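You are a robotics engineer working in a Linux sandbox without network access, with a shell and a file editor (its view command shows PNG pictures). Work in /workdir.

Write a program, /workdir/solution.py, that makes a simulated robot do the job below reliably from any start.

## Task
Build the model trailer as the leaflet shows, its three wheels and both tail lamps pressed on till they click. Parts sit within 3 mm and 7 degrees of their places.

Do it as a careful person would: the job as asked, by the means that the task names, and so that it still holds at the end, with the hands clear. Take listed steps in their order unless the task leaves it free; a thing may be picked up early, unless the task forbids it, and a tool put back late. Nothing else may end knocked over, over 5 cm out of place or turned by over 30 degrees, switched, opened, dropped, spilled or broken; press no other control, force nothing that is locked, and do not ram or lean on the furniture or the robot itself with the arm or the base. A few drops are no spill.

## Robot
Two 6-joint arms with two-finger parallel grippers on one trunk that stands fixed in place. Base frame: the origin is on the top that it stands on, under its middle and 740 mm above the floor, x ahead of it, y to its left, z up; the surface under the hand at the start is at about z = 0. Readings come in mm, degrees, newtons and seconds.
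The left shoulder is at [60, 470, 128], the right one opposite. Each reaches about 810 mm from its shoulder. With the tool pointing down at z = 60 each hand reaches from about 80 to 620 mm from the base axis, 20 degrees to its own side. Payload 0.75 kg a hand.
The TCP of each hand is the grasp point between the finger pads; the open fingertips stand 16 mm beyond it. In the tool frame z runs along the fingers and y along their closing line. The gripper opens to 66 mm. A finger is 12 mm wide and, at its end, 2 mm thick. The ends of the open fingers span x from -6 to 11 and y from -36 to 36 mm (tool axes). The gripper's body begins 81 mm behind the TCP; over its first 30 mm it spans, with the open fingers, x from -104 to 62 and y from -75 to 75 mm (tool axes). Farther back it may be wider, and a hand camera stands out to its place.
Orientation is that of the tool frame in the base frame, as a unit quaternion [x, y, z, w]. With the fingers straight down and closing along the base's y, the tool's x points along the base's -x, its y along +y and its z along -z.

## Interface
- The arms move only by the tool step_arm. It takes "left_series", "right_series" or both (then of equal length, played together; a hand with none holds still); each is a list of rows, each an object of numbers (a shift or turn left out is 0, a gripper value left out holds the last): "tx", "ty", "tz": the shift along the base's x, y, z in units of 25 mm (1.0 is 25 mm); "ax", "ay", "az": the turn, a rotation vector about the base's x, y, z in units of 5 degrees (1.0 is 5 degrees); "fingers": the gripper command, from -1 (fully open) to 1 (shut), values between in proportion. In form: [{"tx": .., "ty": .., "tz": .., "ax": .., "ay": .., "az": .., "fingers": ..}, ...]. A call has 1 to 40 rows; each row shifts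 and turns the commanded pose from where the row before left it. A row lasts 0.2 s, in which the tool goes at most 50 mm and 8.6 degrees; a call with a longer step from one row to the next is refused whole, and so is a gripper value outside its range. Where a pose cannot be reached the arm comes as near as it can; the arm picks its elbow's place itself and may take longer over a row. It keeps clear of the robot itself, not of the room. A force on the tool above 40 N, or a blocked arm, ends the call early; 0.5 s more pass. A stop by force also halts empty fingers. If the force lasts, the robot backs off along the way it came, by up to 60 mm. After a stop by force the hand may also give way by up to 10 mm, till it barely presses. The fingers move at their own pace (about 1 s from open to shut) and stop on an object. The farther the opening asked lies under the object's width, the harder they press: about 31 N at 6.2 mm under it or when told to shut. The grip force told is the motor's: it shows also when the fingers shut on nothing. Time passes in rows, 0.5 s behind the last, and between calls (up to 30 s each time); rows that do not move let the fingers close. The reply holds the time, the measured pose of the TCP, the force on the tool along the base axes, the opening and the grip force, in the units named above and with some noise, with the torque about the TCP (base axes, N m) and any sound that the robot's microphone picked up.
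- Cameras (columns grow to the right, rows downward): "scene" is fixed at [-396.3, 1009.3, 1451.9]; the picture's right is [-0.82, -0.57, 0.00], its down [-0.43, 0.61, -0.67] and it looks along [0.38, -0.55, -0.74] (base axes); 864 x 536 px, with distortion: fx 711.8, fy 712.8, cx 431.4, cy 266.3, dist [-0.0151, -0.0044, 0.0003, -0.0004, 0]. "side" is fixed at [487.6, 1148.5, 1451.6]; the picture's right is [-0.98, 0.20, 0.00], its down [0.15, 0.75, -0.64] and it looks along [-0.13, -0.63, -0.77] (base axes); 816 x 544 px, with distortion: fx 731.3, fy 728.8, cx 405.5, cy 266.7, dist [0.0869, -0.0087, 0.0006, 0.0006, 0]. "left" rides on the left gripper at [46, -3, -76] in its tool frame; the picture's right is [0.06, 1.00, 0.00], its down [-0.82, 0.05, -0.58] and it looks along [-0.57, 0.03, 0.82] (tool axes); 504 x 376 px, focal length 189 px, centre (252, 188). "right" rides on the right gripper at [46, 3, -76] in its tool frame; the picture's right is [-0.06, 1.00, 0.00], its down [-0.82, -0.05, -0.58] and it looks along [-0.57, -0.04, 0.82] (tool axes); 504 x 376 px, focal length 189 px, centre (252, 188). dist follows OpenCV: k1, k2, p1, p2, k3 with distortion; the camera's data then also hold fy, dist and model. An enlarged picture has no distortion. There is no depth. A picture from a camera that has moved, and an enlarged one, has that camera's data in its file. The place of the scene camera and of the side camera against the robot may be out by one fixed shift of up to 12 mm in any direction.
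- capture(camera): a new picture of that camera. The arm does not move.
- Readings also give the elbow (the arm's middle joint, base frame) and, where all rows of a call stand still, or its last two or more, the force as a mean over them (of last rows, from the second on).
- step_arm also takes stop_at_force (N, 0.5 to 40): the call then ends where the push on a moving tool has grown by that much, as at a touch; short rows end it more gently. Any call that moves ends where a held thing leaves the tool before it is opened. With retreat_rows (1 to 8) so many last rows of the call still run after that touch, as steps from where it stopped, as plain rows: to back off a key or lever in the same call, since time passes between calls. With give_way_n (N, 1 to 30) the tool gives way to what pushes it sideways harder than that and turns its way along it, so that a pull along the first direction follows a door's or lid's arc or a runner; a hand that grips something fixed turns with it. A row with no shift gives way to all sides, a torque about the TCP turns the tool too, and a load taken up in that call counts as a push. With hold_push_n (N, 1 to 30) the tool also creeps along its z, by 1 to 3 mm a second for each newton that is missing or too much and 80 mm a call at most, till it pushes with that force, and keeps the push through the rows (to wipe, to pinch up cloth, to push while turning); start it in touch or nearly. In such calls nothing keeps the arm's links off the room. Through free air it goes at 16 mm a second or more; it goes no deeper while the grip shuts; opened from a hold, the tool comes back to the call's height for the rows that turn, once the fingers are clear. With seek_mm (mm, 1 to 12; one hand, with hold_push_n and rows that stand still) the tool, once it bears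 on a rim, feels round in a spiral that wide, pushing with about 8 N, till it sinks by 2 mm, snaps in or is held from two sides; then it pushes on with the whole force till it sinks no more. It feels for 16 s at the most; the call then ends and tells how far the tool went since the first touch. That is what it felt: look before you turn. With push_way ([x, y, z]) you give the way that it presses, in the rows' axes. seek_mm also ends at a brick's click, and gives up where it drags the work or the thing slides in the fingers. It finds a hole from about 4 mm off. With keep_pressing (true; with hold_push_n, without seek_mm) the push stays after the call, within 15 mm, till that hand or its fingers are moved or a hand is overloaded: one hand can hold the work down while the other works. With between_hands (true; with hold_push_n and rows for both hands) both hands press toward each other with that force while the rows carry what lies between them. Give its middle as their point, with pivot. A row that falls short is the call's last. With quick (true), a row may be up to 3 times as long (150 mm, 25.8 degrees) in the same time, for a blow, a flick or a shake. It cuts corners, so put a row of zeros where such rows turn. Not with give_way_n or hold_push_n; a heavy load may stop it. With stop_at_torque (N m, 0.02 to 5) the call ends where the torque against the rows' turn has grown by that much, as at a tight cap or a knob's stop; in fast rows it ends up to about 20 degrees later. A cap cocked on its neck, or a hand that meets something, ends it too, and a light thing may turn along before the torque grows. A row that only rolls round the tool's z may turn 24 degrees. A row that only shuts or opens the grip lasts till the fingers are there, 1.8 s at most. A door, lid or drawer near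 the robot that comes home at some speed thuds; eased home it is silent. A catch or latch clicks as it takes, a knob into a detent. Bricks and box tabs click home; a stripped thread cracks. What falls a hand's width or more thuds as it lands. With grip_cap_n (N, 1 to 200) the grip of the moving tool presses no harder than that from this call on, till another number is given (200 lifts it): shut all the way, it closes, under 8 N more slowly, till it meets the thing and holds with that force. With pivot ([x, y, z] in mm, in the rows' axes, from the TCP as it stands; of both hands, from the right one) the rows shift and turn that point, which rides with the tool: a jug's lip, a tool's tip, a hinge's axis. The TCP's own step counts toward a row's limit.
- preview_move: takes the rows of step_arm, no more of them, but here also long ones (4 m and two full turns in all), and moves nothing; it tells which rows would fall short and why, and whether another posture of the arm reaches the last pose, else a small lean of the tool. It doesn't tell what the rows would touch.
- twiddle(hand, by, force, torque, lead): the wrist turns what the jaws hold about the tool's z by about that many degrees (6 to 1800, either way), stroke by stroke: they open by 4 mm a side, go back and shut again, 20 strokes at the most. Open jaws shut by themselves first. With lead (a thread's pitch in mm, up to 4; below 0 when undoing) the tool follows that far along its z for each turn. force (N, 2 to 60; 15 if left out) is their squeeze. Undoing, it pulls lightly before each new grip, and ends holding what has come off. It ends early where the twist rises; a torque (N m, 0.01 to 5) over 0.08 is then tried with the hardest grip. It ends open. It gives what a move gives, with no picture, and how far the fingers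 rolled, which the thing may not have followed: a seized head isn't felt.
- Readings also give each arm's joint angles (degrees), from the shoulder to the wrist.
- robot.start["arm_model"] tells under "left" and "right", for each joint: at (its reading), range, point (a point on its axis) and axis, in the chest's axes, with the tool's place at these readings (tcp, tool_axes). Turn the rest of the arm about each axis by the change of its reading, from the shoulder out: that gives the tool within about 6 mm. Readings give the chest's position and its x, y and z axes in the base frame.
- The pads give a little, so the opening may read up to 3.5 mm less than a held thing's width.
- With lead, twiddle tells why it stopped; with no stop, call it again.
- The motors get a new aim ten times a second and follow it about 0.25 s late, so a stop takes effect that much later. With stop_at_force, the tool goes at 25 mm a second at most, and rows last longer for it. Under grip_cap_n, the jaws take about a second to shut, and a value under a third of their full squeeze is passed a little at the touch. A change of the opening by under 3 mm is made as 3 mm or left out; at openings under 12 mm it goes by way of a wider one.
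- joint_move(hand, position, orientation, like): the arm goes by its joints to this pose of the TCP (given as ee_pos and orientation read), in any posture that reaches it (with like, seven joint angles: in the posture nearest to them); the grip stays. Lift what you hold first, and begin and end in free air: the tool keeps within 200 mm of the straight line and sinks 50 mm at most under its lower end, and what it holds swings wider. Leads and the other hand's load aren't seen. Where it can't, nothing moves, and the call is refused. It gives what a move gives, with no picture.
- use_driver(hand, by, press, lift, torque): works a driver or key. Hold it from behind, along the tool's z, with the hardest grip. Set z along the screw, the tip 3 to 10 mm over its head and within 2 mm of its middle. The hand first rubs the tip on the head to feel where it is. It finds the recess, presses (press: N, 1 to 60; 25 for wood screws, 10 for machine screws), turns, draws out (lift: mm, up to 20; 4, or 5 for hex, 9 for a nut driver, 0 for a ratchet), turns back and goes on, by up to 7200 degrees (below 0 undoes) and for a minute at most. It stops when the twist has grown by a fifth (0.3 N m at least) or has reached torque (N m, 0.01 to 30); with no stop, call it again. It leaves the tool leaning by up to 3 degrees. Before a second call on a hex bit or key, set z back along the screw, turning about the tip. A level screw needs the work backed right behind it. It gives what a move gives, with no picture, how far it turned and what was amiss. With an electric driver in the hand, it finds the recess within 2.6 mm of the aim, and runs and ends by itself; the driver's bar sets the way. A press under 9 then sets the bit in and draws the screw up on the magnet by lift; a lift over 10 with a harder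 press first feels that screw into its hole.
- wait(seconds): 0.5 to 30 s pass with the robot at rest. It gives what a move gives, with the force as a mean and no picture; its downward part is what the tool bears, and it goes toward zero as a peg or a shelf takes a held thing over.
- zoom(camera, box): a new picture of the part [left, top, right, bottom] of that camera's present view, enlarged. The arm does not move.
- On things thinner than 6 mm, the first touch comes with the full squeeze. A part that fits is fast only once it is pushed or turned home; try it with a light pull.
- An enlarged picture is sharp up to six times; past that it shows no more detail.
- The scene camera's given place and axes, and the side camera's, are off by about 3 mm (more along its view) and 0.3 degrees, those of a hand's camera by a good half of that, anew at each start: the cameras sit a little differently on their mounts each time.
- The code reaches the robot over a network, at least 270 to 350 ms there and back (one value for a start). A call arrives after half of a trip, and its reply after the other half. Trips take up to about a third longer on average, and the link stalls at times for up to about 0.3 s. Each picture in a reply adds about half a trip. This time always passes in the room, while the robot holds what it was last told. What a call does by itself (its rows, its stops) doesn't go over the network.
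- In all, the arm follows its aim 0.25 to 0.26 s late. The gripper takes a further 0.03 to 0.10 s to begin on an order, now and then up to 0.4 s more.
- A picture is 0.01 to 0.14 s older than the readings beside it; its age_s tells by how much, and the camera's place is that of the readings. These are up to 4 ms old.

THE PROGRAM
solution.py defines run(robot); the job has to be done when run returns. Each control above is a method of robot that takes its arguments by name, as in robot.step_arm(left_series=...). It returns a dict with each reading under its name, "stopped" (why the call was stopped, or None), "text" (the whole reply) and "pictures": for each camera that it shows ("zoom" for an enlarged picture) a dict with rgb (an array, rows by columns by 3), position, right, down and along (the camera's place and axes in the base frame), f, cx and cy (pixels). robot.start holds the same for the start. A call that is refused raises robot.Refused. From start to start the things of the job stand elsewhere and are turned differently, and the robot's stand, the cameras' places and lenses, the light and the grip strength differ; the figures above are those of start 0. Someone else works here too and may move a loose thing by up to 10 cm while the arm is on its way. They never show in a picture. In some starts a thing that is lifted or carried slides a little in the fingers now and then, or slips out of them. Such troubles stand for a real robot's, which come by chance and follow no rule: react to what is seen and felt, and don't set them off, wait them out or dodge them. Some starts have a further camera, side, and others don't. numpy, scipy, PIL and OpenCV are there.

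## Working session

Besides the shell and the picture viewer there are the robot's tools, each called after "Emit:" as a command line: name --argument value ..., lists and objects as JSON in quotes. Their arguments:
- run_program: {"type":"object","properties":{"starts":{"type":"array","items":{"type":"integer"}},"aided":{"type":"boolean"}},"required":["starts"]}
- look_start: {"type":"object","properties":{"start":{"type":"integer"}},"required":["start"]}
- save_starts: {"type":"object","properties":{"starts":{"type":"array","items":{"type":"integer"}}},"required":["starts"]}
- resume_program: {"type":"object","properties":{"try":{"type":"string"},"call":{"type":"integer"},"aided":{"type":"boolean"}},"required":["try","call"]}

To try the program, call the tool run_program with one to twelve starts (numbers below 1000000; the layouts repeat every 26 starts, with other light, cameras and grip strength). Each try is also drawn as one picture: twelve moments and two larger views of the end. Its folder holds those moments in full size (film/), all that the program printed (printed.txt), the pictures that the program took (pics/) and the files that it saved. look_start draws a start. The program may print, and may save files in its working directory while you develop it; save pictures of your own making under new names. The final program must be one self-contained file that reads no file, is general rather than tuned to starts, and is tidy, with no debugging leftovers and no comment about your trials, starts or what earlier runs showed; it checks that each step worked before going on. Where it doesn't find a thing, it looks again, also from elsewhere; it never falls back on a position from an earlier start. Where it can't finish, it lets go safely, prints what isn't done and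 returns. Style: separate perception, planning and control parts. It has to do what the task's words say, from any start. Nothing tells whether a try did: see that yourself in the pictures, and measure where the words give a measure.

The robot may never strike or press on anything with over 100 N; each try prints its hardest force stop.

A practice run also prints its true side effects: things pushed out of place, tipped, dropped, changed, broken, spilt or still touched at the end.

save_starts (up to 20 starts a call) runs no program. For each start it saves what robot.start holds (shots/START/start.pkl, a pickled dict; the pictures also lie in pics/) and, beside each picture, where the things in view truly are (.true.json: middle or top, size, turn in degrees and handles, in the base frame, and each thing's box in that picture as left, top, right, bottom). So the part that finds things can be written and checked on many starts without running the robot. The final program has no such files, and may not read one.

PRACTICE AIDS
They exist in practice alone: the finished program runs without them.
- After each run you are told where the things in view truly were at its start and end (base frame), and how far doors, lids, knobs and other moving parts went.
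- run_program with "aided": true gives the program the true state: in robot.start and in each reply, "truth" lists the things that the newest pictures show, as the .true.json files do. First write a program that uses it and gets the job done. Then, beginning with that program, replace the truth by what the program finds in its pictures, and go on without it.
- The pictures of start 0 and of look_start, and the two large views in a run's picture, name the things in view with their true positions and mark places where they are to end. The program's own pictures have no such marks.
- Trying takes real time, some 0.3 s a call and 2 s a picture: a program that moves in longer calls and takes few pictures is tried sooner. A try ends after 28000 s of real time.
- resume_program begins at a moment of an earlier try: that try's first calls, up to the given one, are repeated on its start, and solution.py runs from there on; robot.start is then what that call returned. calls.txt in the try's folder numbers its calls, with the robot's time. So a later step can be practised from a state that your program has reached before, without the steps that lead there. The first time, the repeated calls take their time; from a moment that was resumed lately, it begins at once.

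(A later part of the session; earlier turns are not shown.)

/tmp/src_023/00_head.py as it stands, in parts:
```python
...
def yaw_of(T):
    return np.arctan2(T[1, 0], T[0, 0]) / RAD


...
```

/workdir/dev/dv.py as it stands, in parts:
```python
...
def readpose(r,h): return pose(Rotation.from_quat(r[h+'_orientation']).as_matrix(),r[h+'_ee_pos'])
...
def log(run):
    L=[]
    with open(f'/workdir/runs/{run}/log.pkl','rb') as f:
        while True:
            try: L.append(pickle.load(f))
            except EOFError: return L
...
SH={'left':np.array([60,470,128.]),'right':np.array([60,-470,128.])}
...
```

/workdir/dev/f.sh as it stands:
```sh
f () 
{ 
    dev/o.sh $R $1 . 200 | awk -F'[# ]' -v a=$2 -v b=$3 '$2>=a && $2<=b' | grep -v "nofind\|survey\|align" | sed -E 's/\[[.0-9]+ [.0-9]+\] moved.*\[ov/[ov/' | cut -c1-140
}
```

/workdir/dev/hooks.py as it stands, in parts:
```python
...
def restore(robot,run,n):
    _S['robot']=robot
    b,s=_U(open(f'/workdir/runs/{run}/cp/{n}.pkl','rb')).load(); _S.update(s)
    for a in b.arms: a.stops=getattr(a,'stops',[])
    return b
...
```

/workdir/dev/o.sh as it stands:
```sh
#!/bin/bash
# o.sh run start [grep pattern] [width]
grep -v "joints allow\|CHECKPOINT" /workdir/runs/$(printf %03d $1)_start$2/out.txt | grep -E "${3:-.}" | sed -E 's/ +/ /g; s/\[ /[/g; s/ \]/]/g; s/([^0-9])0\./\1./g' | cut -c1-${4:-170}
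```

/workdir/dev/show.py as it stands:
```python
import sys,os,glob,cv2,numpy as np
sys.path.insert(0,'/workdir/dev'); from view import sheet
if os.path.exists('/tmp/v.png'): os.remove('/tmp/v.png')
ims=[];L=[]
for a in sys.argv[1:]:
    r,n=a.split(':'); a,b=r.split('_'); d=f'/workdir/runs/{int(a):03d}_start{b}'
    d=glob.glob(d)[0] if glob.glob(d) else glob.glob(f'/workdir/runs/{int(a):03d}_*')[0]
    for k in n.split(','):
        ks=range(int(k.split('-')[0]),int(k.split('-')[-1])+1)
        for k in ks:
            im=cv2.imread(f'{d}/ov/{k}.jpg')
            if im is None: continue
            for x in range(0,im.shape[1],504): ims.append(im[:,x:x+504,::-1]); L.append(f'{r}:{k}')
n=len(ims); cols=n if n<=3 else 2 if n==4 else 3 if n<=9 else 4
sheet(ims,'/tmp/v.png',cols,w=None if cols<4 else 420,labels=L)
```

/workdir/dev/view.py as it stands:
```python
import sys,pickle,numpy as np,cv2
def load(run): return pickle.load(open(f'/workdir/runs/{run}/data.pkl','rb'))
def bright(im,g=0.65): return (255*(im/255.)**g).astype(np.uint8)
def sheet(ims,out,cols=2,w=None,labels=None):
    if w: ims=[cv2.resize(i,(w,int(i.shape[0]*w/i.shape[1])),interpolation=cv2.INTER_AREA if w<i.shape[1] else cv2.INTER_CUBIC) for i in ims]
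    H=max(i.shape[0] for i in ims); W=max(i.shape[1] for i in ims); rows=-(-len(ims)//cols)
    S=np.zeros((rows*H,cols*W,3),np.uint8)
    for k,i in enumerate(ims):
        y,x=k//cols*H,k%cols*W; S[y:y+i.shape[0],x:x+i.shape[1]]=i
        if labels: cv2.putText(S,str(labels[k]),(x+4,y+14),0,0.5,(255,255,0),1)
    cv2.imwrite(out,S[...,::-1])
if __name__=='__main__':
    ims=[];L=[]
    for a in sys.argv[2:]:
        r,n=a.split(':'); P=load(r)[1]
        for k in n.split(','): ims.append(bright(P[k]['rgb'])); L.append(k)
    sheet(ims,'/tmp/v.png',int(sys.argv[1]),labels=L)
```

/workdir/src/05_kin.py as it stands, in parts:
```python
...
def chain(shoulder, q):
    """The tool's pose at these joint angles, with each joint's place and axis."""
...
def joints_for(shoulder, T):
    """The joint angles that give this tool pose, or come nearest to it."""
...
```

```bash
cd /workdir; cat dev/dv.py; grep -l "leant on" runs/*/out.txt; grep -h "leant on" runs/*/out.txt | sed -E 's/^#[0-9]+ [0-9]+s //' | cut -c1-100 | sort | uniq -c | sort -rn | head -20
```

```text
import os
os.environ['OMP_NUM_THREADS']=os.environ['OPENBLAS_NUM_THREADS']='1'
import sys,glob,pickle,time,pickle as _pickle; sys.path.insert(0,'/workdir/dev')
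for _f in sorted(glob.glob('/workdir/src/*.py')): exec(compile(open(_f).read(),_f,'exec'))
from view import load,bright,sheet
np.set_printoptions(precision=2,suppress=True,linewidth=200)
def draw(view,items,scale=1,screens=(),im=None):
    if im is None:
        im=bright(view.rgb).copy()
        if scale!=1: im=cv2.resize(im,None,fx=scale,fy=scale,interpolation=cv2.INTER_CUBIC)
    for shape,T in items:
        o=Outline(shape,T,view,[s for s in screens if s[0] is not shape])
        if len(o.places)==0: continue
        o.measure(T,4); e,t=o.match(T,1.0)
        for p,w in zip((o.origin+0.5)*scale-0.5,t):
            cv2.circle(im,(int(p[0]*16),int(p[1]*16)),16,(0,255,0) if w>0.5 else (255,0,0),-1,cv2.LINE_AA,4)
    return im
def readpose(r,h): return pose(Rotation.from_quat(r[h+'_orientation']).as_matrix(),r[h+'_ee_pos'])
def truth_chassis(truth):
    t=[t for t in truth if 'chassis' in t['name']][0]
    return shift(*t['centre'][:2])@rot_z(t['yaw'])@shift(57)
def bundle(build,g,free,obs,rounds=(2.,1.2,0.8,0.5,0.35,0.3,0.3),prior=certainty(20,5),psig=1.):
    """obs: list of [T,views,screens]; refines parameters g[free] and the poses"""
    g=dict(g)
    for mm in rounds:
        S=build(g); D=[]
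        for k in free:
            for e in(1e-3,-1e-3):
                S2=build({**g,k:g[k]+e})
                if S2.edges.shape==S.edges.shape: break
            D.append(((S2.edges[:,:3]-S.edges[:,:3])/e,(S2.edges[:,12]-S.edges[:,12])/e))
        DP=np.array([d[0] for d in D]); DR=np.array([d[1] for d in D])
        H=np.eye(len(free))/psig**2; b=np.zeros(len(free))
        for ob in obs:
            pr=ob[3] if len(ob)>3 else prior
            f=fit_shape(S,ob[0],ob[1],pr,0.6,ob[2],anchor=ob[4] if len(ob)>4 else None); T=ob[0]=f.T
            A=np.zeros((6+len(free),)*2); a=np.zeros(6+len(free)); A[:6,:6]=pr
            if len(ob)>4: a[:6]=pr@difference(T,ob[4])
            for o in f.outlines:
                sc=o.view.f/np.median((apply(T,o.places)-o.view.T[:3,3])@o.view.T[:3,2]); sp=max(0.7,mm*0.6*sc)
                o.measure(T,2.2*sp+1); e,t=o.match(T,sp); J=o.slopes(T); pl=J[:,:3]@T[:3,:3]
                Jp=((DP[:,o.rows]+DR[:,o.rows,None]*o.out)*pl).sum(2).T
                J=np.hstack([J,Jp]); W=J.T*(t*o.weights/(2*sp)**2); A+=W@J; a+=W@e
            K=np.linalg.solve(A[:6,:6],np.c_[A[:6,6:],a[:6]])
            H+=A[6:,6:]-A[6:,:6]@K[:,:-1]; b+=a[6:]-A[6:,:6]@K[:,-1]
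        d=np.linalg.solve(H,b)
        for k,x in zip(free,d): g[k]+=x
    sd=np.sqrt(np.diag(np.linalg.inv(H)))
    print(', '.join(f'{k}={g[k]:.2f}'+('?' if s>0.15 else '') for k,s in zip(free,sd)))
    return g
def log(run):
    L=[]
    with open(f'/workdir/runs/{run}/log.pkl','rb') as f:
        while True:
            try: L.append(pickle.load(f))
            except EOFError: return L
def raw(run,n):
    p=pickle.load(open(f'/workdir/runs/{run}/raw/{n}.pkl','rb')); p['rgb']=cv2.imdecode(p['rgb'],1); return p
def ov(run,k):
    d=pickle.load(open(f'/workdir/runs/{run}/ov/{k}.pkl','rb')); V=[]
    for n,T,scr in d['views']:
        p=raw(run,n); v=View(p).moved(T,[(s,U,g) for s,(U,g) in zip([FINGERS[1],FINGERS[-1],HAND]*2,scr)]); v.truth=p['truth']; V.append(v)
    return V,d['poses'],d
exec(open("/workdir/dev/hooks.py").read().split("def record")[1].split("\n",2)[2]); _S={}
def trace(*a,**k): pass
def record(*a): pass
SH={'left':np.array([60,470,128.]),'right':np.array([60,-470,128.])}
def moves(run):
    L=[]
    with open(f'/workdir/runs/{run}/moves.pkl','rb') as f:
        while True:
            try: L.append(pickle.load(f))
            except EOFError: return L
import re
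def lines(run,pat):
    L=open(f'/workdir/runs/{run}/out.txt').read().replace('\n     ',' ')
    return [(int(m.group(1)),l) for l in L.split('\n') if re.search(pat,l) for m in [re.search(r'\[ov(\d+)\]',l)] if m]
_ov=ov; _C={}
def ov(run,k):
    V,P,d=_ov(run,k)
    for i,v in enumerate(V):
        for n,b,U,g in d.get('more',[[]]*9)[i]: s=Shape(); s.normals,s.bounds=n,b; v.screens.append((s,U,g))
        if 'casts' in d: v.cast=d['casts'][i]
        else: v.cast={'010_start6':-.01+0.02j,'010_start7':.05+.045j,'010_start16':.02+.04j}.get(run,.05+.05j)
    return V,P,d
runs/009_start14/out.txt
runs/015_start14/out.txt
runs/026_start108/out.txt
      2 TEXT None the left forearm leant on something, up to 8 N
      1 TEXT stopped in row 23 (right hand): the arm was blocked (upper arm on something outside); the comma
      1 TEXT stopped in row 12 (right hand): the arm was blocked (upper arm on something outside); the comma
      1 TEXT None the left forearm leant on something, up to 5 N
```

```bash
cd /workdir; cat > /tmp/t30.py <<'E'
exec(open('/workdir/dev/dv.py').read())
L=log('026_start108')
b=restore(None,'026_start108',587)
print(b.chassis[:2,3],yaw_of(b.chassis))
for n,tool,kw,r in L:
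    if 697<=n<=709:
        q=np.array(r['left_joint angles'] if 'left_joint angles' in r else r['left_joint_angles'])
        T=readpose(r,'left'); qq=joints_for(SH['left'],T); _,P,_=chain(SH['left'],qq)
        print(n,tool,T[:3,3].round(),T[:3,2],'elbow',P[2].round(),'wrist',P[3].round(),np.round(r['left_contact_force']))
E
python /tmp/t30.py; ls runs/026_start108 runs/026_start108/film | head -40
```

```text
[244.41  16.8 ] 179.82263601708206
698 step_arm [285. 118. 202.] [ 0.36 -0.61 -0.71] elbow [ 55. 477. 434.] wrist [213. 239. 343.] [0. 1. 0.]
699 step_arm [ 291. -153.   70.] [-0.14 -0.71 -0.69] elbow [182. 242. 291.] wrist [319. -12. 209.] [-1.  1.  3.]
701 step_arm [ 268. -140.   65.] [-0.12 -0.84 -0.53] elbow [170. 258. 319.] wrist [291.  28. 170.] [  8. -10.   2.]
702 joint_move [ 267. -140.   65.] [-0.11 -0.84 -0.53] elbow [170. 259. 320.] wrist [290.  28. 170.] [  7. -10.   2.]
704 step_arm [ 275. -174.   51.] [-0.1  -0.85 -0.52] elbow [176. 236. 288.] wrist [295.  -4. 154.] [ 1.  4. 11.]
705 step_arm [ 265. -172.   54.] [-0.19 -0.85 -0.49] elbow [180. 237. 285.] wrist [303.  -2. 151.] [ 3.  8. 23.]
706 step_arm [ 265. -172.   54.] [-0.19 -0.85 -0.49] elbow [180. 237. 285.] wrist [303.  -2. 151.] [ 4.  4. 23.]
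707 step_arm [ 265. -172.   54.] [-0.19 -0.85 -0.49] elbow [180. 237. 285.] wrist [303.  -2. 151.] [-3.  3.  0.]
708 joint_move [ 265. -172.   54.] [-0.19 -0.85 -0.49] elbow [180. 237. 285.] wrist [303.  -2. 151.] [ 1. -3. -0.]
709 step_arm [ 266. -172.   54.] [-0.19 -0.85 -0.49] elbow [180. 237. 285.] wrist [303.  -2. 152.] [ 1. -1. -2.]
runs/026_start108:
calls.txt
cp
film
film.png
log.pkl
out.txt
ov
pics
printed.txt
raw
solution.py

runs/026_start108/film:
00_0s.png
01_90s.png
02_149s.png
03_300s.png
04_463s.png
05_798s.png
06_985s.png
07_1372s.png
08_1686s.png
09_2303s.png
10_2688s.png
11_3098s.png
```

```bash
cd /workdir; for s in 122 111; do echo == $s; dev/o.sh 26 $s "TROUBLE [^d]|DONE.*False|DONE tent|Traceback|DROP|NOTFOUND|stopped in|inspect spare|REFUSED step" 150; done
```

```text
== 122
#114 222s TROUBLE the wheel lies otherwise than it seemed
#141 284s DROP wheel row 22/28 [235. 111. 172.] gap .0 [ov62]
#194 391s TEXT stopped in row 3 (left hand): the force on the tool passed its limit at 47 N (the readings are from after the stop); the commanded pose
#195 392s TROUBLE the robot stopped: stopped in row 3 (left hand): the force on the tool passed its limit at 47 N (the readings are from after the sto
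#207 428s TROUBLE the robot stopped: out of reach
#358 708s DROP mudguard row 2/26 [305. 360. 128.] gap .0 [ov102]
#486 932s DROP tail lamp row 16/24 [241. -36. 172.] gap .0 [ov126]
#690 1245s DROP jerry can row 18/24 [334. 22. 168.] gap .0 [ov166]
#807 1418s TROUBLE no grasp takes the right jerry can to its place
#823 1450s TROUBLE no grasp takes the right jerry can to its place
#835 1472s TROUBLE no grasp takes the right jerry can to its place
#847 1494s TROUBLE no grasp takes the right jerry can to its place
#859 1517s TROUBLE no grasp takes the right jerry can to its place
#864 1528s DONE left jerry can False wall 1999 cpu 121 pics 419
#880 1563s DROP wheel row 19/20 [389. 22. 138.] gap .0 [ov208]
#957 1678s inspect spare wheel .79 off [.89 -1.46 -.45 -.2 .27 -.] .80 [.92 -1.52 -.34 -.62 .43 -.] [.85 .85] [ov225]
#974 1712s DROP long board row 1/26 [374. 338. 117.] gap .0 [ov228]
#1105 1946s DROP short board row 2/14 [375. 211. 134.] gap .0 [ov254]
#1165 2046s TROUBLE no grasp takes the rear end board to its place
#1183 2101s TROUBLE the short board is not where it was seen
#1198 2127s TROUBLE no grasp takes the rear end board to its place
#1295 2335s DROP roof rack row 1/19 [410. -338. 115.] gap .0 [ov292]
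#1373 2465s DROP tent case row 14/26 [342. -152. 169.] gap .0 [ov307]
#1412 2580s TROUBLE the tent case is not where it was seen
#1449 2688s TROUBLE the tent case is not where it was seen
#1486 2796s TROUBLE the tent case is not where it was seen
#1523 2906s TROUBLE the tent case is not where it was seen
#1563 3023s TROUBLE the tent case is not where it was seen
#1568 3033s DONE tent case False wall 4051 cpu 588 pics 771
== 111
#123 236s DROP wheel row 9/21 [236. 172. 173.] gap .0 [ov59]
#273 504s DROP mudguard row 13/26 [307. 232. 151.] gap .0 [ov90]
#411 717s DROP tail lamp row 1/24 [222. -376. 106.] gap .0 [ov117]
#434 768s TROUBLE the grip missed the tail lamp
#453 812s TROUBLE the grip missed the tail lamp
#466 846s TROUBLE the tail lamp lies otherwise than it seemed
#646 1184s DROP tool chest row 4/20 [294. -238. 147.] gap .0 [ov159]
#721 1312s DROP jerry can row 19/24 [333. 39. 169.] gap .0 [ov174]
#847 1545s TEXT stopped in row 11 (left hand): the force on the tool passed its limit at 40 N (the readings are from after the stop); the commanded po
#848 1546s TROUBLE the robot stopped: stopped in row 11 (left hand): the force on the tool passed its limit at 40 N (the readings are from after the s
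#864 1593s TROUBLE the jerry can is not where it was seen
#880 1649s TROUBLE the jerry can lies otherwise than it seemed
#985 1908s DROP wheel row 26/28 [127. 179. 54.] gap .0 [ov222]
#1074 2087s inspect spare wheel 1.02 off [-.1 .01 .49 -.07 -.07 .] 1.02 [-.1 .01 .49 -.09 -.09 -.] [.87 .79] [ov239]
#1090 2125s DROP long board row 11/26 [354. 230. 151.] gap .0 [ov242]
#1224 2395s DROP short board row 10/13 [316. 22. 148.] gap .0 [ov268]
#1395 2729s DROP roof rack row 14/18 [271. 6. 136.] gap .0 [ov306]
#1471 2864s DROP tent case row 12/26 [342. -201. 174.] gap .0 [ov321]
#1540 2967s DONE tent case True wall 4028 cpu 552 pics 714
```

```bash
cd /workdir; R=26; . dev/f.sh; f 122 880 957 | tail -22; python dev/show.py 26_122:223-225; f 122 180 210; f 111 820 850
```

```text
#897 1608s refit wheel .92 [.15 -.69 -.22 .83 .36 -.01] bottom 33.93 [ov214]
#900 1612s refit wheel .81 [-.31 .65 .81 -.13 -.18 .] bottom 34.74 [ov215]
#903 1619s gripped 49.00 52.40 miss [.9 -1.41 .63] [-2.02 2.16 -.22]
#904 1622s hold 15.69
#908 1628s track right .90 584 [.84 -.19 .13 .02 -.01 -.15] [ov216]
#912 1628s gauge .79 off [-.83 -.58 63.65 1.22 1.32 -.] inhand [-1.67 .23 -.78 .07 -1.81 -.02] [ov217]
#912 1628s hold 15.71
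#917 1637s gauge .82 off [1.57 -.6 11.08 -.89 -2.38 -.] inhand [.14 -. 1.27 .22 2.24 -.02] [ov218]
#922 1640s gauge .82 off [-1.07 -.41 13.84 -.79 -1.68 .] inhand [.04 .01 -.12 .04 -.02 -.01] [ov219]
#927 1649s gauge .80 off [-.59 .42 2.9 -1.17 -2.11 .] inhand [-.13 .01 .17 -.01 -.29 .] [ov220]
#927 1649s ENTER spare wheel 0 sunk 8.08 [.37 -.04 .01]
#929 1655s push 10 [2.3 -3.2 8.4] 49.00
#933 1655s gauge .77 off [.48 -1.12 -1.72 -.3 -.18 -.] inhand [-.1 .01 .12 .02 -.2 -.] [ov221]
#934 1659s push 18 [4.9 -7.2 15.4] 49.00
#938 1659s gauge .79 off [.47 -1.06 -1.67 -.4 -.17 .] inhand [-.02 .01 .01 -.02 .03 .] [ov222]
#939 1663s push 26 [3.5 -6.6 20.5] 49.00
#943 1663s gauge .79 off [.67 -1.15 -1.67 -.27 .04 -.] inhand [.01 -.01 -.01 .01 .06 -.] [ov223]
#944 1667s push 33 [2.4 -3.3 27.7] 49.00
#948 1667s gauge .72 off [1.11 -1.42 -.13 .44 1.4 -.] inhand [.04 -.01 -1.57 -. -1.59 -.01] [ov224]
#957 1678s inspect spare wheel .79 off [.89 -1.46 -.45 -.2 .27 -.] .80 [.92 -1.52 -.34 -.62 .43 -.] [.85 .85] [ov225]
#957 1678s DONE spare wheel True wall 2256 cpu 144 pics 467
#957 1678s === plan long board left side board left 38.17 4 [. . -1.] [-64. 21. 91. -1. 70. -66.]
#182 372s gauge .98 off [-2.14 15.58 11.66 1.28 .41 -.] inhand [.03 -.03 .03 .12 .3 .06] [ov71]
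#182 372s hold 7.04
#187 378s gauge .99 off [-3.37 16.86 11.11 1.99 .69 -.] inhand [.04 -.02 -.06 .09 .01 .05] [ov72]
#187 378s hold 7.04
#192 384s gauge .99 off [-4.07 16.5 10.46 1.98 1.2 -.] inhand [-.07 .06 .04 -.22 -.29 -.11] [ov73]
#192 384s hold 7.33
#194 391s TEXT stopped in row 3 (left hand): the force on the tool passed its limit at 47 N (the readings are from after the stop); the comm
#195 392s TROUBLE the robot stopped: stopped in row 3 (left hand): the force on the tool passed its limit at 47 N (the readings are from aft
#203 411s track right .91 723 [.37 -.35 -.55 -.05 -.04 -.04] [ov74]
#204 416s hold 7.33
#204 416s hold -100.00
#204 416s hold 7.33
#206 427s TEXT None left hand out of reach, approached as far as the arm can: row 33 (row 33: joint 6 at its end (1 is at the shoulder); sho
#207 428s TROUBLE the robot stopped: out of reach
#821 1483s push 2 [4.3 7.2 7.1] 18.50
#825 1483s gauge 1.00 off [.07 .17 .16 -.16 .14 -.] inhand [-.15 -. .13 -.01 -.05 .] [ov195]
#834 1495s inspect gas bottle 1.10 off [-.04 .46 .15 -.15 . -.] 1.10 [-.05 .53 .15 -.04 .02 .] [.83 .85] [ov196]
#834 1495s === plan jerry can None left 35.72 14 [. -.79 .61] [-100. 10. 132. 44. 57. 42.]
#837 1514s refit jerry can .51 [-2.76 -9.76 -7.44 6.1 -1.61 -2.67] bottom 56.27 [ov197]
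#840 1518s refit jerry can .61 [1.56 -2.58 -.03 .01 -. -1.76] bottom 56.24 [ov198]
#843 1525s gripped 12.90 14 miss [.73 -.01 -1.32] [-.96 .22 -2.08]
#847 1545s TEXT stopped in row 11 (left hand): the force on the tool passed its limit at 40 N (the readings are from after the stop); the co
#848 1546s TROUBLE the robot stopped: stopped in row 11 (left hand): the force on the tool passed its limit at 40 N (the readings are from a
```

View /tmp/v.png

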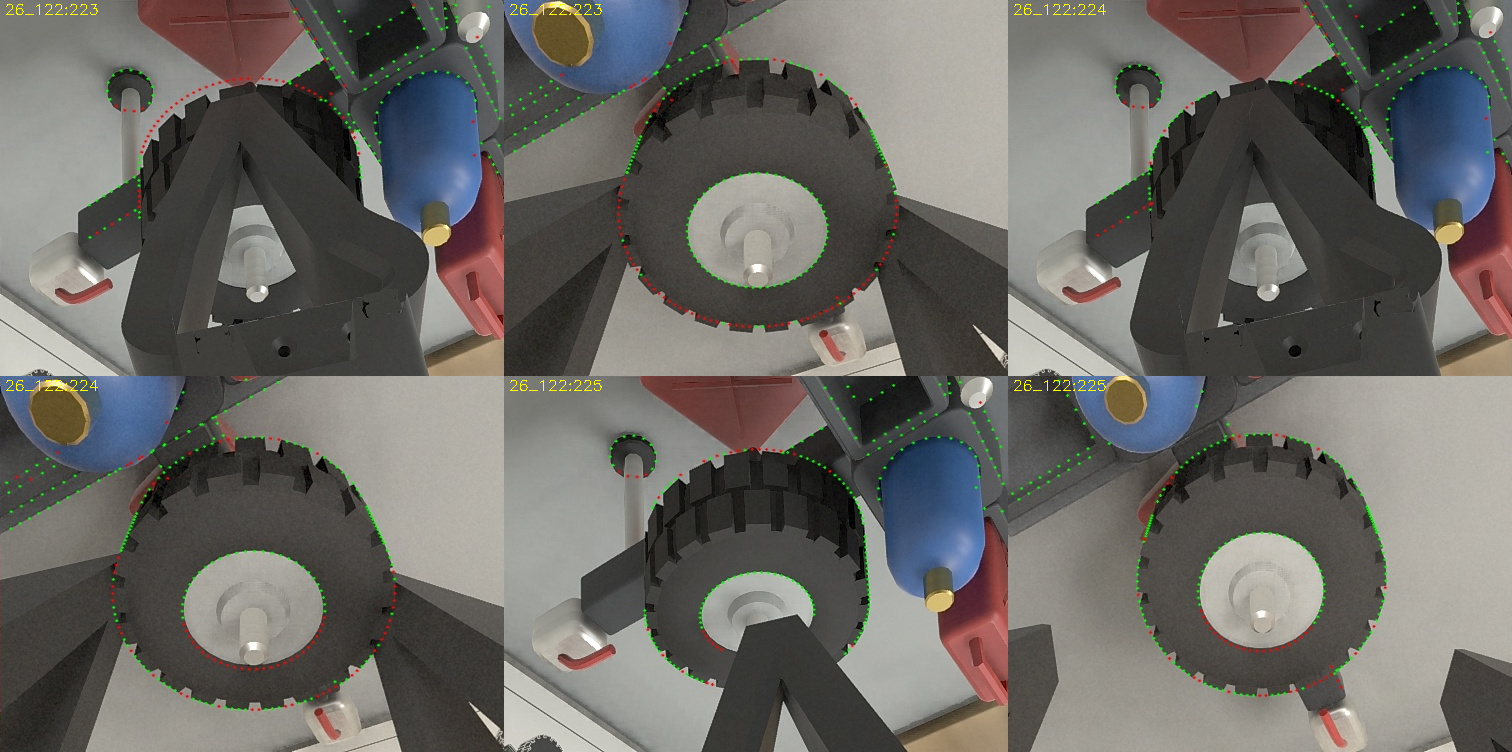

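```bash
cd /workdir; sed -n 150,296p src/20_vision.py; cat src/28_detect.py
```

```text
        own = np.minimum(1, 1.6 * shares(self.shape.colour)[0])
        beyond = shares(self.shape.telltale or self.shape.colour)[1]
        steel = np.minimum(1, 1.6 * shares(STEEL_GREY)[0]) if (self.tints == STEEL).any() else 0
        darkening = np.subtract(*sides(np.log(grey + 8))[::-1]) / 0.2
        suits = own * (1 - self.view.doubt * self.rim[:, None] * beyond ** 2), 1, own * darkening, -darkening, steel
        return np.clip(np.choose(self.tints.astype(int)[:, None], suits), 0.02, 1)

    def match(self, T, spread):
        """For each point: how far off its likeliest edge lies, and how much that counts."""
        moved = ((self.view.project(apply(T, self.places)) - self.origin) * self.normals).sum(1)
        errors = self.offsets - moved[:, None]
        odds = self.merits * np.exp(-0.5 * (errors / spread) ** 2)
        total = odds.sum(1)
        return (odds * errors).sum(1) / (total + 1e-9), total / (total + 0.25) * 1.25

    def slopes(self, T):
        """Pixels across each point per mm of shift and per degree of turn of the shape."""
        camera = self.view.T
        world = apply(T, self.places)
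        local = (world - camera[:3, 3]) @ camera[:3, :3]
        depth = local[:, 2:]
        pull = np.hstack([self.normals, -(self.normals * local[:, :2]).sum(1, keepdims=True) / depth])
        pull = (pull * self.view.f / depth) @ camera[:3, :3].T
        return np.hstack([pull, np.cross(world - T[:3, 3], pull) * RAD])


class Fit:
    """A fitted pose, the share of its visible edges that were found, and its certainty."""

    def __init__(self, T, support=0., count=0, information=np.zeros((6, 6)), outlines=()):
        self.T, self.support, self.count = T, support, count
        self.information, self.outlines = information, outlines
        self.score = support * count / (count + 10)

    def unless(self, other, lead=0.08):
        """This fit, unless another is clearly better."""
        return other if other.score > self.score + lead else self


def share_found(found, sought):
    """The share of the edges that were found, from the second moments of their normals. It is
    less where those that run one way are missing, since the shape may then slide along the others."""
    share = np.trace(found) / np.trace(sought)
    found, sought = (M + (0.01 * np.trace(M) + 1e-9) * np.eye(3) for M in (found, sought))
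    weakest = np.linalg.eigvals(np.linalg.solve(sought, found)).real.min()
    return min(share, (share + weakest) / 2 + 0.1)


def certainty(mm, degrees, axes=np.eye(4)):
    """The information matrix of a pose that may be off by so much along and about these axes."""
    sigma = np.concatenate([np.broadcast_to(mm, 3), np.broadcast_to(degrees, 3)]).astype(float)
    R = np.kron(np.eye(2), axes[:3, :3])
    return R @ np.diag(sigma ** -2) @ R.T


def fit_shape(shape, start, views, prior, reach=2., screens=(), anchor=None):
    """Moves a shape from start onto the edges that lie within reach (mm) in the views.
    prior is the certainty that holds it to the anchor pose (by default to start)."""
    T = start
    anchor = start if anchor is None else anchor
    result = Fit(start)
    for mm in np.geomspace(reach, 0.4, 2 + (reach > 2.2) + (reach > 6.5)):
        outlines = [o for o in (Outline(shape, T, view, screens) for view in views) if len(o.places) > 3]
        if not outlines:
            return Fit(start)
        spans = []
        for o in outlines:
            distance = np.median((apply(T, o.places) - o.view.T[:3, 3]) @ o.view.T[:3, 2])
            scale = o.view.f / distance
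            spans.append((max(1.2, 0.6 * mm * scale), max(0.7, 0.15 * scale)))
            o.measure(T, 2.2 * spans[-1][0] + 1)
        for stage in np.linspace(0, 1, 6):
            information, pull, tally = np.zeros((6, 6)), np.zeros(6), np.zeros((2, 3, 3))
            for o, (wide, narrow) in zip(outlines, spans):
                spread = max(narrow, wide * 0.4 ** stage)
                errors, trust = o.match(T, spread)
                slopes = o.slopes(T)
                weighted = slopes.T * (trust * o.weights / (2 * spread) ** 2)
                information += weighted @ slopes
                pull += weighted @ errors
                across = unit(slopes[:, :3])
                counted = across.T * o.weights * o.plainness
                tally += counted * trust @ across, counted @ across
            no_spin = certainty(FAR, (FAR, FAR, 0.01 if shape.round else FAR), T)
            T = nudged(T, np.linalg.solve(information + prior + no_spin, pull + prior @ difference(T, anchor)))
        result = Fit(T, share_found(*tally) / shape.clarity, sum(len(o.places) for o in outlines), information, outlines)
    return result


def seek_shape(shape, start, views, prior, steps, good=0.8, screens=()):
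    """The fit near start or, failing a good one, a clearly better one from start nudged by one of these steps."""
    best = near = fit_shape(shape, start, views, prior, 2.5, screens)
    for step in [np.zeros(6), *steps]:
        if best.support > good:
            break
        best = max(best, fit_shape(shape, nudged(start, np.pad(step, (0, 6 - len(step)))), views, prior, 6, screens), key=lambda f: f.score)
    return near.unless(best, 0.05)


def direction_bins(normals):
    return np.round(np.arctan2(normals[:, 1], normals[:, 0]) * 8 / np.pi).astype(int) % 8


def edge_maps(rgb, blur):
    """For eight directions, how near (within blur pixels) each pixel is to an edge across it."""
    shrink = min(1., 1.5 / blur)
    tones = cv2.transform(100 * np.log(rgb + 25), TONES)
    if shrink < 1:
        tones = cv2.resize(tones, None, fx=shrink, fy=shrink, interpolation=cv2.INTER_AREA)
    gx, gy = (cv2.Sobel(tones, cv2.CV_32F, *order, scale=1 / 8) for order in ((1, 0), (0, 1)))
    xx, xy, yy = (cv2.transform(m, np.ones((1, 3), np.float32)) for m in (gx * gx, gx * gy, gy * gy))
    maps = []
    for angle in np.arange(8) * np.pi / 8:
        c, s = float(np.cos(angle)), float(np.sin(angle))
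        power = np.maximum(c * c * xx + 2 * c * s * xy + s * s * yy, 0)
        clean = power / (power + 12 * np.maximum(xx + yy - power, 0) + 6)
        near = cv2.GaussianBlur(clean, (0, 0), 0.8)
        maps.append(near - 0.5 * cv2.blur(clean, (13, 13)))
    return np.stack(maps), shrink


def search_shape(shape, poses, view, shifts, blur, screens=(), best=3, most=250):
    """Tries each pose at each shift (mm) against the view; gives the best few with their scores."""
    maps, shrink = edge_maps(view.smooth, blur)
    found = []
    for T in poses:
        outline = Outline(shape, T, view, screens, most)
        if len(outline.places) < 8:
            continue
        bins = direction_bins(outline.pixels(T)[1])
        pixels = view.project(apply(T, outline.places) + shifts[:, None])
        inside = view.shows(pixels, 1 / shrink)
        cells = np.where(inside[..., None], (pixels + 0.5) * shrink, 0).astype(int)
        weights = outline.weights * outline.plainness * np.where(outline.kinds == GROOVE, 0.3, 1)
        scores = (maps[bins, cells[..., 1], cells[..., 0]] * inside) @ weights / weights.sum()
        found.append((scores.max(), shift(*shifts[scores.argmax()]) @ T))
    return sorted(found, key=lambda f: -f[0])[:best]


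def grid(reach, step, axes=(X, Y)):
    """Shifts on a square grid, within reach of no shift."""
    ticks = np.arange(-int(reach / step), int(reach / step) + 1) * step
    cells = np.array(list(itertools.product(ticks, repeat=len(axes)))) @ np.array(axes)
    return cells[np.linalg.norm(cells, axis=1) <= reach + 1e-6]


# =============================================================================
# Perception: telling the parts in a picture
# =============================================================================

# The heights of the table, of a tray and of the battens on it.
LEVELS = (0., 6., 14.)


def open_pixels(view):
    """1 where none of the view's screens shows."""
    pixels = np.stack(np.meshgrid(np.arange(2, view.width, 4), np.arange(2, view.height, 4)), -1)
    ends = view.on_level(pixels.reshape(-1, 2), 0)
    free = np.ones(len(ends), bool)
    for shape, T, grow in view.screens:
        free[free] = ~shape.hides(apply(inv(T), view.T[:3, 3]), apply(inv(T), ends[free]), grow + 1)
    return cv2.resize(free.reshape(pixels.shape[:2]).astype(np.uint8), (view.width, view.height))


def blob_places(kind, view, free):
    """The places of the patches that have a part's telltale colour and about its size."""
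    mask = cv2.morphologyEx(view.mask(kind.shape.telltale or kind.shape.colour).astype(np.uint8) & free, cv2.MORPH_CLOSE, None)
    _, _, stats, centres = cv2.connectedComponentsWithStats(cv2.morphologyEx(mask, cv2.MORPH_OPEN, np.ones((5, 5))))
    places = []
    for (_, _, width, height, area), centre in zip(stats[1:], centres[1:]):
        place = view.on_level(centre, 4 + apply(kind.rests[0], kind.middle)[2])
        size = kind.radius * view.scale(place)
        if 0.15 < area / size ** 2 < 6 and size / 2 < max(width, height) < 4.5 * size:
            places.append((area, place))
    return [(place, None) for _, place in sorted(places, key=lambda p: -p[0])[:6]]


def outline_places(kind, view, free, most=3, cell=1.5):
    """The places and lies at which the picture, seen from straight above, has a part's outline."""
    corners = view.on_level([(0, 0), (view.width, 0), (0, view.height), (view.width, view.height)], 0)[:, :2]
    lo, hi = np.maximum(corners.min(0), (0, -620)), np.minimum(corners.max(0), (620, 620))
    cells = np.stack(np.meshgrid(*(np.arange(a, b, cell) for a, b in zip(lo, hi)), 0), -1)[:, :, 0]
    pad = int(kind.radius / cell) + 2
    found = []
    for rest in kind.rests:
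        rest = shift(*-apply(rest, kind.middle)[:2]) @ rest
        rows, points, out, _ = kind.shape.outline(apply(inv(rest), 1e4 * Z))
        points, out, weights = apply(rest, points), out @ rest[:3, :3].T, kind.shape.edges[rows, 14]
        keep = (np.arange(len(rows)) % (len(rows) // 120 + 1) == 0) | (weights > 1)
        height = LEVELS[1] + np.median(points[:, 2])
        pixels = view.project(cells + height * Z)
        maps = edge_maps(sample(view.smooth, pixels), 1.5)[0] * view.shows(pixels) * sample(free, pixels)
        maps = np.pad(maps, ((0, 0), (pad, pad), (pad, pad)))
        best, yaws = np.zeros((2, *cells.shape[:2]), np.float32)
        for yaw in np.arange(0, 180, 2.):
            R = rot_z(yaw)[:2, :3]
            total = np.zeros_like(best)
            for (x, y), k, w in zip(np.round(points[keep] @ R.T / cell).astype(int) + pad,
                                    direction_bins(out[keep] @ R.T), weights[keep] / weights[keep].sum()):
                total += np.float32(w) * maps[k, y:y + best.shape[0], x:x + best.shape[1]]
            yaws[total > best] = yaw
            best = np.maximum(best, total)
        best *= sample(cv2.dilate(view.mask(kind.shape.colour), None), pixels)
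        peaks = (best == cv2.dilate(best, np.ones((25, 25), np.uint8))) & (best > 0.08)
        found += [(best[y, x], cells[y, x] + height * Z, rot_z(yaws[y, x]) @ rest) for y, x in np.argwhere(peaks)]
    return [(place, lie) for _, place, lie in sorted(found, key=lambda f: -f[0])[:most]]


def lying_flat(kind, T):
    """T, turned about the part's middle into the nearest way of resting."""
    ups = [T[:3, :3] @ S[:3, :3] @ rest[2, :3] for rest in kind.rests for S in kind.symmetries]
    middle = apply(T, kind.middle)
    return shift(*middle) @ aligning(max(ups, key=lambda up: up[2]), Z) @ shift(*-middle) @ T


def evidence(shape, T, views):
    """How many more of a shape's edges are found at this pose than are missed."""
    total = 0.
    for outline in (Outline(shape, T, view) for view in views):
        if len(outline.places):
            outline.measure(T, 5)
            total += (outline.match(T, 1.5)[1] - 0.6)[outline.tints != DARKER].sum()
    return total


def fit_resting(kind, start, views, reach):
    """Fits a part that lies on the table or a tray, or that leans on something. One view
    tells the height only roughly, so that it is taken to be one of the levels."""
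    def bottom(T):
        return apply(T, kind.points)[:, 2].min()

    def at_height(T, height):
        sight = apply(T, kind.middle) - views[0].T[:3, 3]
        return shift(*sight * (height - bottom(T)) / sight[2]) @ T

    rough = fit_shape(kind.shape, start, views[:1], certainty((20, 20, 3), (1, 1, 20)), reach)
    fits = []
    for height in LEVELS if bottom(start) < 30 else [bottom(rough.T)]:
        flat = at_height(lying_flat(kind, rough.T), height)
        fit = fit_shape(kind.shape, flat, views, certainty((20, 20, 0.4 if len(views) == 1 else 3), (0.1, 0.1, 20)), 2.5)
        fits.append((fit.support - 0.002 * abs(height - bottom(start)), fit))
    best = max(fits, key=lambda f: f[0])[1]
    leaning = fit_shape(kind.shape, at_height(rough.T, bottom(best.T)), views, certainty((20, 20, 3), (6, 6, 20)), 3)
    if leaning.support > best.support + 0.08:
        best = leaning
    if kind in (WHEEL, LAMP):
        over = best.T @ (shift(z=15.2) if kind is LAMP else np.eye(4)) @ rot_x(180)
        best.T = max((best.T, over), key=lambda T: evidence(kind.shape, T, views) + 3 * T[2, 2] + 5 * min(0, bottom(T) + 3))
    best.T = at_height(best.T, max(-1, bottom(best.T)))
    return best


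def distinct(found, degrees):
    """The poses of a search, less those that are turned by under so much from a better one."""
    poses = []
    for _, T in found:
        if all(norm(difference(T, U)[3:]) > degrees for U in poses):
            poses.append(T)
    return poses


def identify(kind, view, place, lie=None, reach=12.):
    """The best fit of a part whose middle is near a place, lying about so or else in any way."""
    step = min(20, 4 / kind.radius / RAD)
    if lie is None:
        lies = [rot_z(yaw) @ rest for rest in kind.rests
                for yaw in np.arange(0, 360 if abs(rest[2, 2]) < 0.95 else 1 if kind.round else 180, step)]
    else:
        lies = [rot_z(yaw) @ lie for yaw in step * np.arange(-1, 1.1, 0.5)]
    poses = []
    for T in lies:
        middle = apply(T, kind.middle)
        height = LEVELS[1] + middle[2] - apply(T, kind.points)[:, 2].min()
        sight = place - view.T[:3, 3]
        spot = place + (sight * (height - place[2]) / sight[2] if lie is None else 0)
        poses.append(shift(*(spot - middle)[:2], height - middle[2]) @ T)
    found = search_shape(kind.shape, poses, view, grid(reach, 2), max(1.5, 2 * view.scale(place)), best=40, most=120)
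    rough = [fit_shape(kind.shape, T, [view], certainty((20, 20, 4), (2, 2, 20)), 5) for T in distinct(found, 2.5 * step)[:6]]
    fits = [fit_resting(kind, f.T, [view], 2) for f in sorted(rough, key=lambda f: -f.score)[:2]]
    return max(fits, key=lambda f: f.score, default=Fit(poses[0]))


def identify_fallen(kind, view, place):
    """Fits of a part that may lie at any height and slant, near the line of sight to a place."""
    sight, step = place - view.T[:3, 3], 1.5 + kind.radius / 30
    lies = [rot_z(yaw) @ turn(tilt) @ rest for rest in kind.rests for tilt in grid(40, 20)
            for yaw in np.arange(0, 360, 2.2 * step / kind.radius / RAD)]
    poses = [shift(*place + sight * (height - place[2]) / sight[2] - apply(T, kind.middle)) @ T
             for T in lies for height in np.linspace(15, 100, 3 + int(kind.radius / 40))]
    found = search_shape(kind.shape, poses, view.moved(view.T, ()), grid(max(6, 0.6 * kind.radius), step),
                         max(1.5, step * view.scale(place)), best=300, most=120)
    rough = [fit_shape(kind.shape, T, [view], certainty(15, 12), 3 * step) for T in distinct(found, 15)[:25]]
    return [fit_shape(kind.shape, fit.T, [view], certainty(10, 6), 2.5) for fit in rough]


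def both_ends_found(fit):
    """Whether the edges at both ends along x were found, as they are not for a short board on a long one."""
    outline = fit.outlines[0]
    trust = outline.match(fit.T, 1.)[1]
    length = outline.shape.edges[:, 0].max() - 0.3
    return all(trust[end].sum() > 0.45 * end.sum() + 1 for end in (outline.places[:, 0] > length, outline.places[:, 0] < -length))


def convincing(kind, fit, view):
    """Whether most of the part is in view, and most of that was found."""
    whole = copy.copy(view)
    whole.screens, whole.centre, whole.width, whole.height = [], view.centre + FAR, 2 * FAR, 2 * FAR
    return (fit.support > 0.7 and fit.count > 0.55 * len(Outline(kind.shape, fit.T, whole).places)
            and (kind not in BOARDS or both_ends_found(fit)))


def stand_foot(view, nearest=430, farthest=620):
    """The x of the first long edge across the table, which is the foot of the leaflet's stand."""
    xs, ys = np.arange(nearest, farthest, 2.), np.arange(-110, 91, 4.)
    strengths = []
    for slope in np.arange(-0.12, 0.13, 0.02):
        cells = np.stack(np.broadcast_arrays(xs[:, None] + slope * ys, ys, 0.), -1)
        before, after = (view.project(cells + step * X) for step in (-2, 2))
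        change = np.abs(np.log((sample(view.tones, after)[..., 0] + 8) / (sample(view.tones, before)[..., 0] + 8)))
        strengths.append(np.median(change * view.shows(before) * view.shows(after), axis=1))
    trace("stand", xs[np.argmax(np.max(strengths, 0) > 0.2)], np.max(strengths, 0)[:80].reshape(-1, 4).max(1), view=view)
    return xs[np.argmax(np.max(strengths, 0) > 0.2)]


def search_chassis(trailer, view, centre, reach, yaws, prior):
    """The best fit of the chassis, with its middle within reach of centre, at one of these yaws."""
    poses = [shift(*centre[:2]) @ rot_z(yaw) @ shift(*-CHASSIS_MIDDLE[:2]) for yaw in yaws]
    scale = view.f / norm(view.T[:3, 3] - (*centre[:2], DECK))
    found = search_shape(trailer, poses, view, grid(reach, 5), max(1.5, 3.5 * scale), best=6)
    return max((fit_shape(trailer, T, [view], prior, 6) for _, T in found), key=lambda f: f.score, default=Fit(poses[0]))
```

```bash
cd /workdir; cat src/40_control.py
```

```text
# =============================================================================
# Control: moving soft arms with friction to where they should be
# =============================================================================

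OPEN = 66.
SOFTNESS = np.array([0.3, 0.17, 0.15, 0.8, 0.7, 2.])
FRICTION = np.array([0.28, 0.27, 0.33, 0.15, 0.12, 0.42])
FRICTION_PER_LOAD = 0.07
SURE_FRICTION = np.array([0.8, 0.85, 0.8, 0.5, 0.35, 0.6])
FINE = np.array([False, True, False, True, True, True])


def finger_order(gap):
    return float(np.clip(1 - 2 * gap / OPEN, -1, 1))


class Rig:
    """The link to the robot; every reply brings both arms up to date."""

    def __init__(self, robot):
        self.robot = robot
        self.left, self.right = self.arms = Arm(self, "left", 1), Arm(self, "right", -1)
        self.left.other, self.right.other = self.right, self.left
        self.clicks, self.room = 0, room_shape(450)
        for arm in self.arms:
            arm.relax()

    def call(self, tool, **arguments):
        try:
            reply = getattr(self.robot, tool)(**arguments)
        except self.robot.Refused as refusal:
            raise Trouble(f"{tool} was refused: {refusal}") from refusal
        if "left_ee_pos" in reply:
            for arm in self.arms:
                arm.note(reply)
        self.clicks += sum(str(reply.get("heard")).count(sound) for sound in ("snap", "click"))
        return reply

    def step(self, rows):
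        """Plays the rows of one arm, or as many of both."""
        reply = self.call("step_arm", **{f"{arm.name}_series": [row for row, _ in rows[arm]] for arm in rows})
        for arm in rows:
            arm.aim = rows[arm][-1][1]
        if reply["stopped"] or "out of reach" in reply["text"]:
            for arm in rows:
                arm.stops.append(arm.tool)
                arm.aim = arm.command(arm.q, 0)
                arm.relax()
            raise Trouble(f"the robot stopped: {reply['stopped'] or 'out of reach'}")


class Arm:
    """One arm. q holds the joint angles as read and aim those last commanded; poses are true ones,
    as far as the calibration knows the errors of the readings."""

    def __init__(self, rig, name, side):
        self.rig, self.name, self.side = rig, name, side
        self.other, self.held, self.stops = None, None, []
        self.shoulder = np.array([60., 470. * side, 128.])
        self.note(rig.robot.start)
        self.aim = self.command(self.q, 0)
        self.lens = View(rig.robot.start["pictures"][name])
        self.cast, self.outlook = self.lens.grey(), np.eye(4)
        self.calibration = Calibration(self.shoulder, inv(chain(self.shoulder, self.q)[0]) @ self.lens.given)

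    def note(self, reply):
        def reading(what):
            return np.array(reply[f"{self.name}_{what}"], float)

        read = pose(Rotation.from_quat(reading("orientation")).as_matrix(), reading("ee_pos"))
        self.q = joints_for(self.shoulder, read)
        self.gap = float(reading("finger_gap"))
        self.force = reading("contact_force")

    @property
    def tool(self):
        return self.calibration.tool(self.q)

    def joints(self, T):
        return self.calibration.joints(T)

    def command(self, q, way, force=np.zeros(3)):
        """The aim that brings the joints to q when they move this way (-1 to 1 each)."""
        weight, push = joint_loads(self.shoulder, q, force)
        band = FRICTION + FRICTION_PER_LOAD * np.abs(weight - push)
        return q + SOFTNESS * (push - weight) + way * band

    def order_for(self, T):
        """The pose that the robot is told for the tool to be at T."""
        return chain(self.shoulder, self.command(self.joints(T), 0))[0]

    def rows(self, aims):
        """The rows of step_arm that take the aim through these joint angles, each with where it ends."""
        rows = []
        last, before = self.aim, chain(self.shoulder, self.aim)[0]
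        for aim in aims:
            step = difference(before, chain(self.shoulder, aim)[0])
            count = int(max(norm(step[:3]) / 45, norm(step[3:]) / 8)) + 1
            for q in np.linspace(last, aim, count + 1)[1:]:
                after = chain(self.shoulder, q)[0]
                step = np.round(difference(before, after) / np.repeat([25, 5], 3), 6)
                rows.append((dict(zip(("tx", "ty", "tz", "ax", "ay", "az"), step.tolist())), q))
                before = after
            last = aim
        return rows

    def play(self, aims, gap=None):
        rows = self.rows(aims)
        if gap is not None:
            rows[0][0]["fingers"] = finger_order(gap)
        for k in range(0, len(rows), 40):
            self.rig.step({self: rows[k:k + 40]})

    def follow(self, path, gap=None, rest=1):
        """Moves through a list of joint angles, and rests there for some rows."""
        ways = np.clip(np.diff([self.q] + list(path), axis=0) / 0.02, -1, 1)
        aims = [self.command(q, way) for q, way in zip(path, ways)]
        self.way = ways[-1]
        self.play(aims + aims[-1:] * rest, gap)

    def line(self, *goals, step=10., gap=None):
        """Moves the tool straight from pose to pose, by so many mm a row."""
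        path = []
        for start, goal in zip((self.tool, *goals), goals):
            way = difference(start, goal)
            count = int(max(norm(way[:3]) / step, norm(way[3:]) / 6)) + 1
            shares = [min(0.5 / count, 1.5 / (norm(way) + 1e-6))] + list(np.arange(1, count + 1) / count)
            path += [self.joints(nudged(start, way * share)) for share in shares]
        self.follow(path, gap)

    def inch(self, point, *steps):
        """Nudges a point of the tool by small steps, one after the other. The base and the elbow,
        whose steps are coarse, are left stuck in their friction."""
        _, places, axes = chain(self.shoulder, self.q + self.calibration.errors[Calibration.JOINTS])
        slopes = np.hstack([np.cross(axes, point - places) * RAD, 0.2 * axes])[FINE].T
        band = self.command(self.q, 1) - self.command(self.q, 0)
        aims = [self.aim]
        for step in steps:
            change = np.zeros(6)
            change[FINE] = np.linalg.lstsq(slopes, step * np.repeat([1, 0.2], 3), rcond=None)[0]
            way = np.clip(self.way + change / (0.15 * band + 0.03), -1, 1) * FINE
            aims.append(aims[-1] + change + band * (way - self.way) * np.where(FINE, SURE_FRICTION, 1))
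            self.way = way
        self.play(aims[1:] + aims[-1:])

    def pushing(self, goal, forces):
        """The aims that press toward a pose with each of these forces."""
        q = self.joints(goal)
        self.way = np.clip((self.joints(shift(*unit(forces[-1])) @ goal) - q) / 0.03, -1, 1)
        return [self.command(q, self.way, force) for force in forces]

    def renew_aim(self):
        """Tells the robot the aim outright, since the one that it sums up from rows drifts."""
        T = chain(self.shoulder, self.aim)[0]
        with contextlib.suppress(Trouble):
            self.rig.call("joint_move", hand=self.name, position=T[:3, 3].tolist(),
                          orientation=Rotation.from_matrix(T[:3, :3]).as_quat().tolist())

    def relax(self):
        """Sets the aim so that the arm stays where it is and presses on nothing."""
        self.way = np.zeros(6)
        aim = self.command(self.q, self.way)
        if not np.allclose(aim, self.aim):
            self.play([(aim + self.aim) / 2, aim])
        self.renew_aim()

    def grip(self, gap):
        self.rig.step({self: [({"fingers": finger_order(gap)}, self.aim)]})
```

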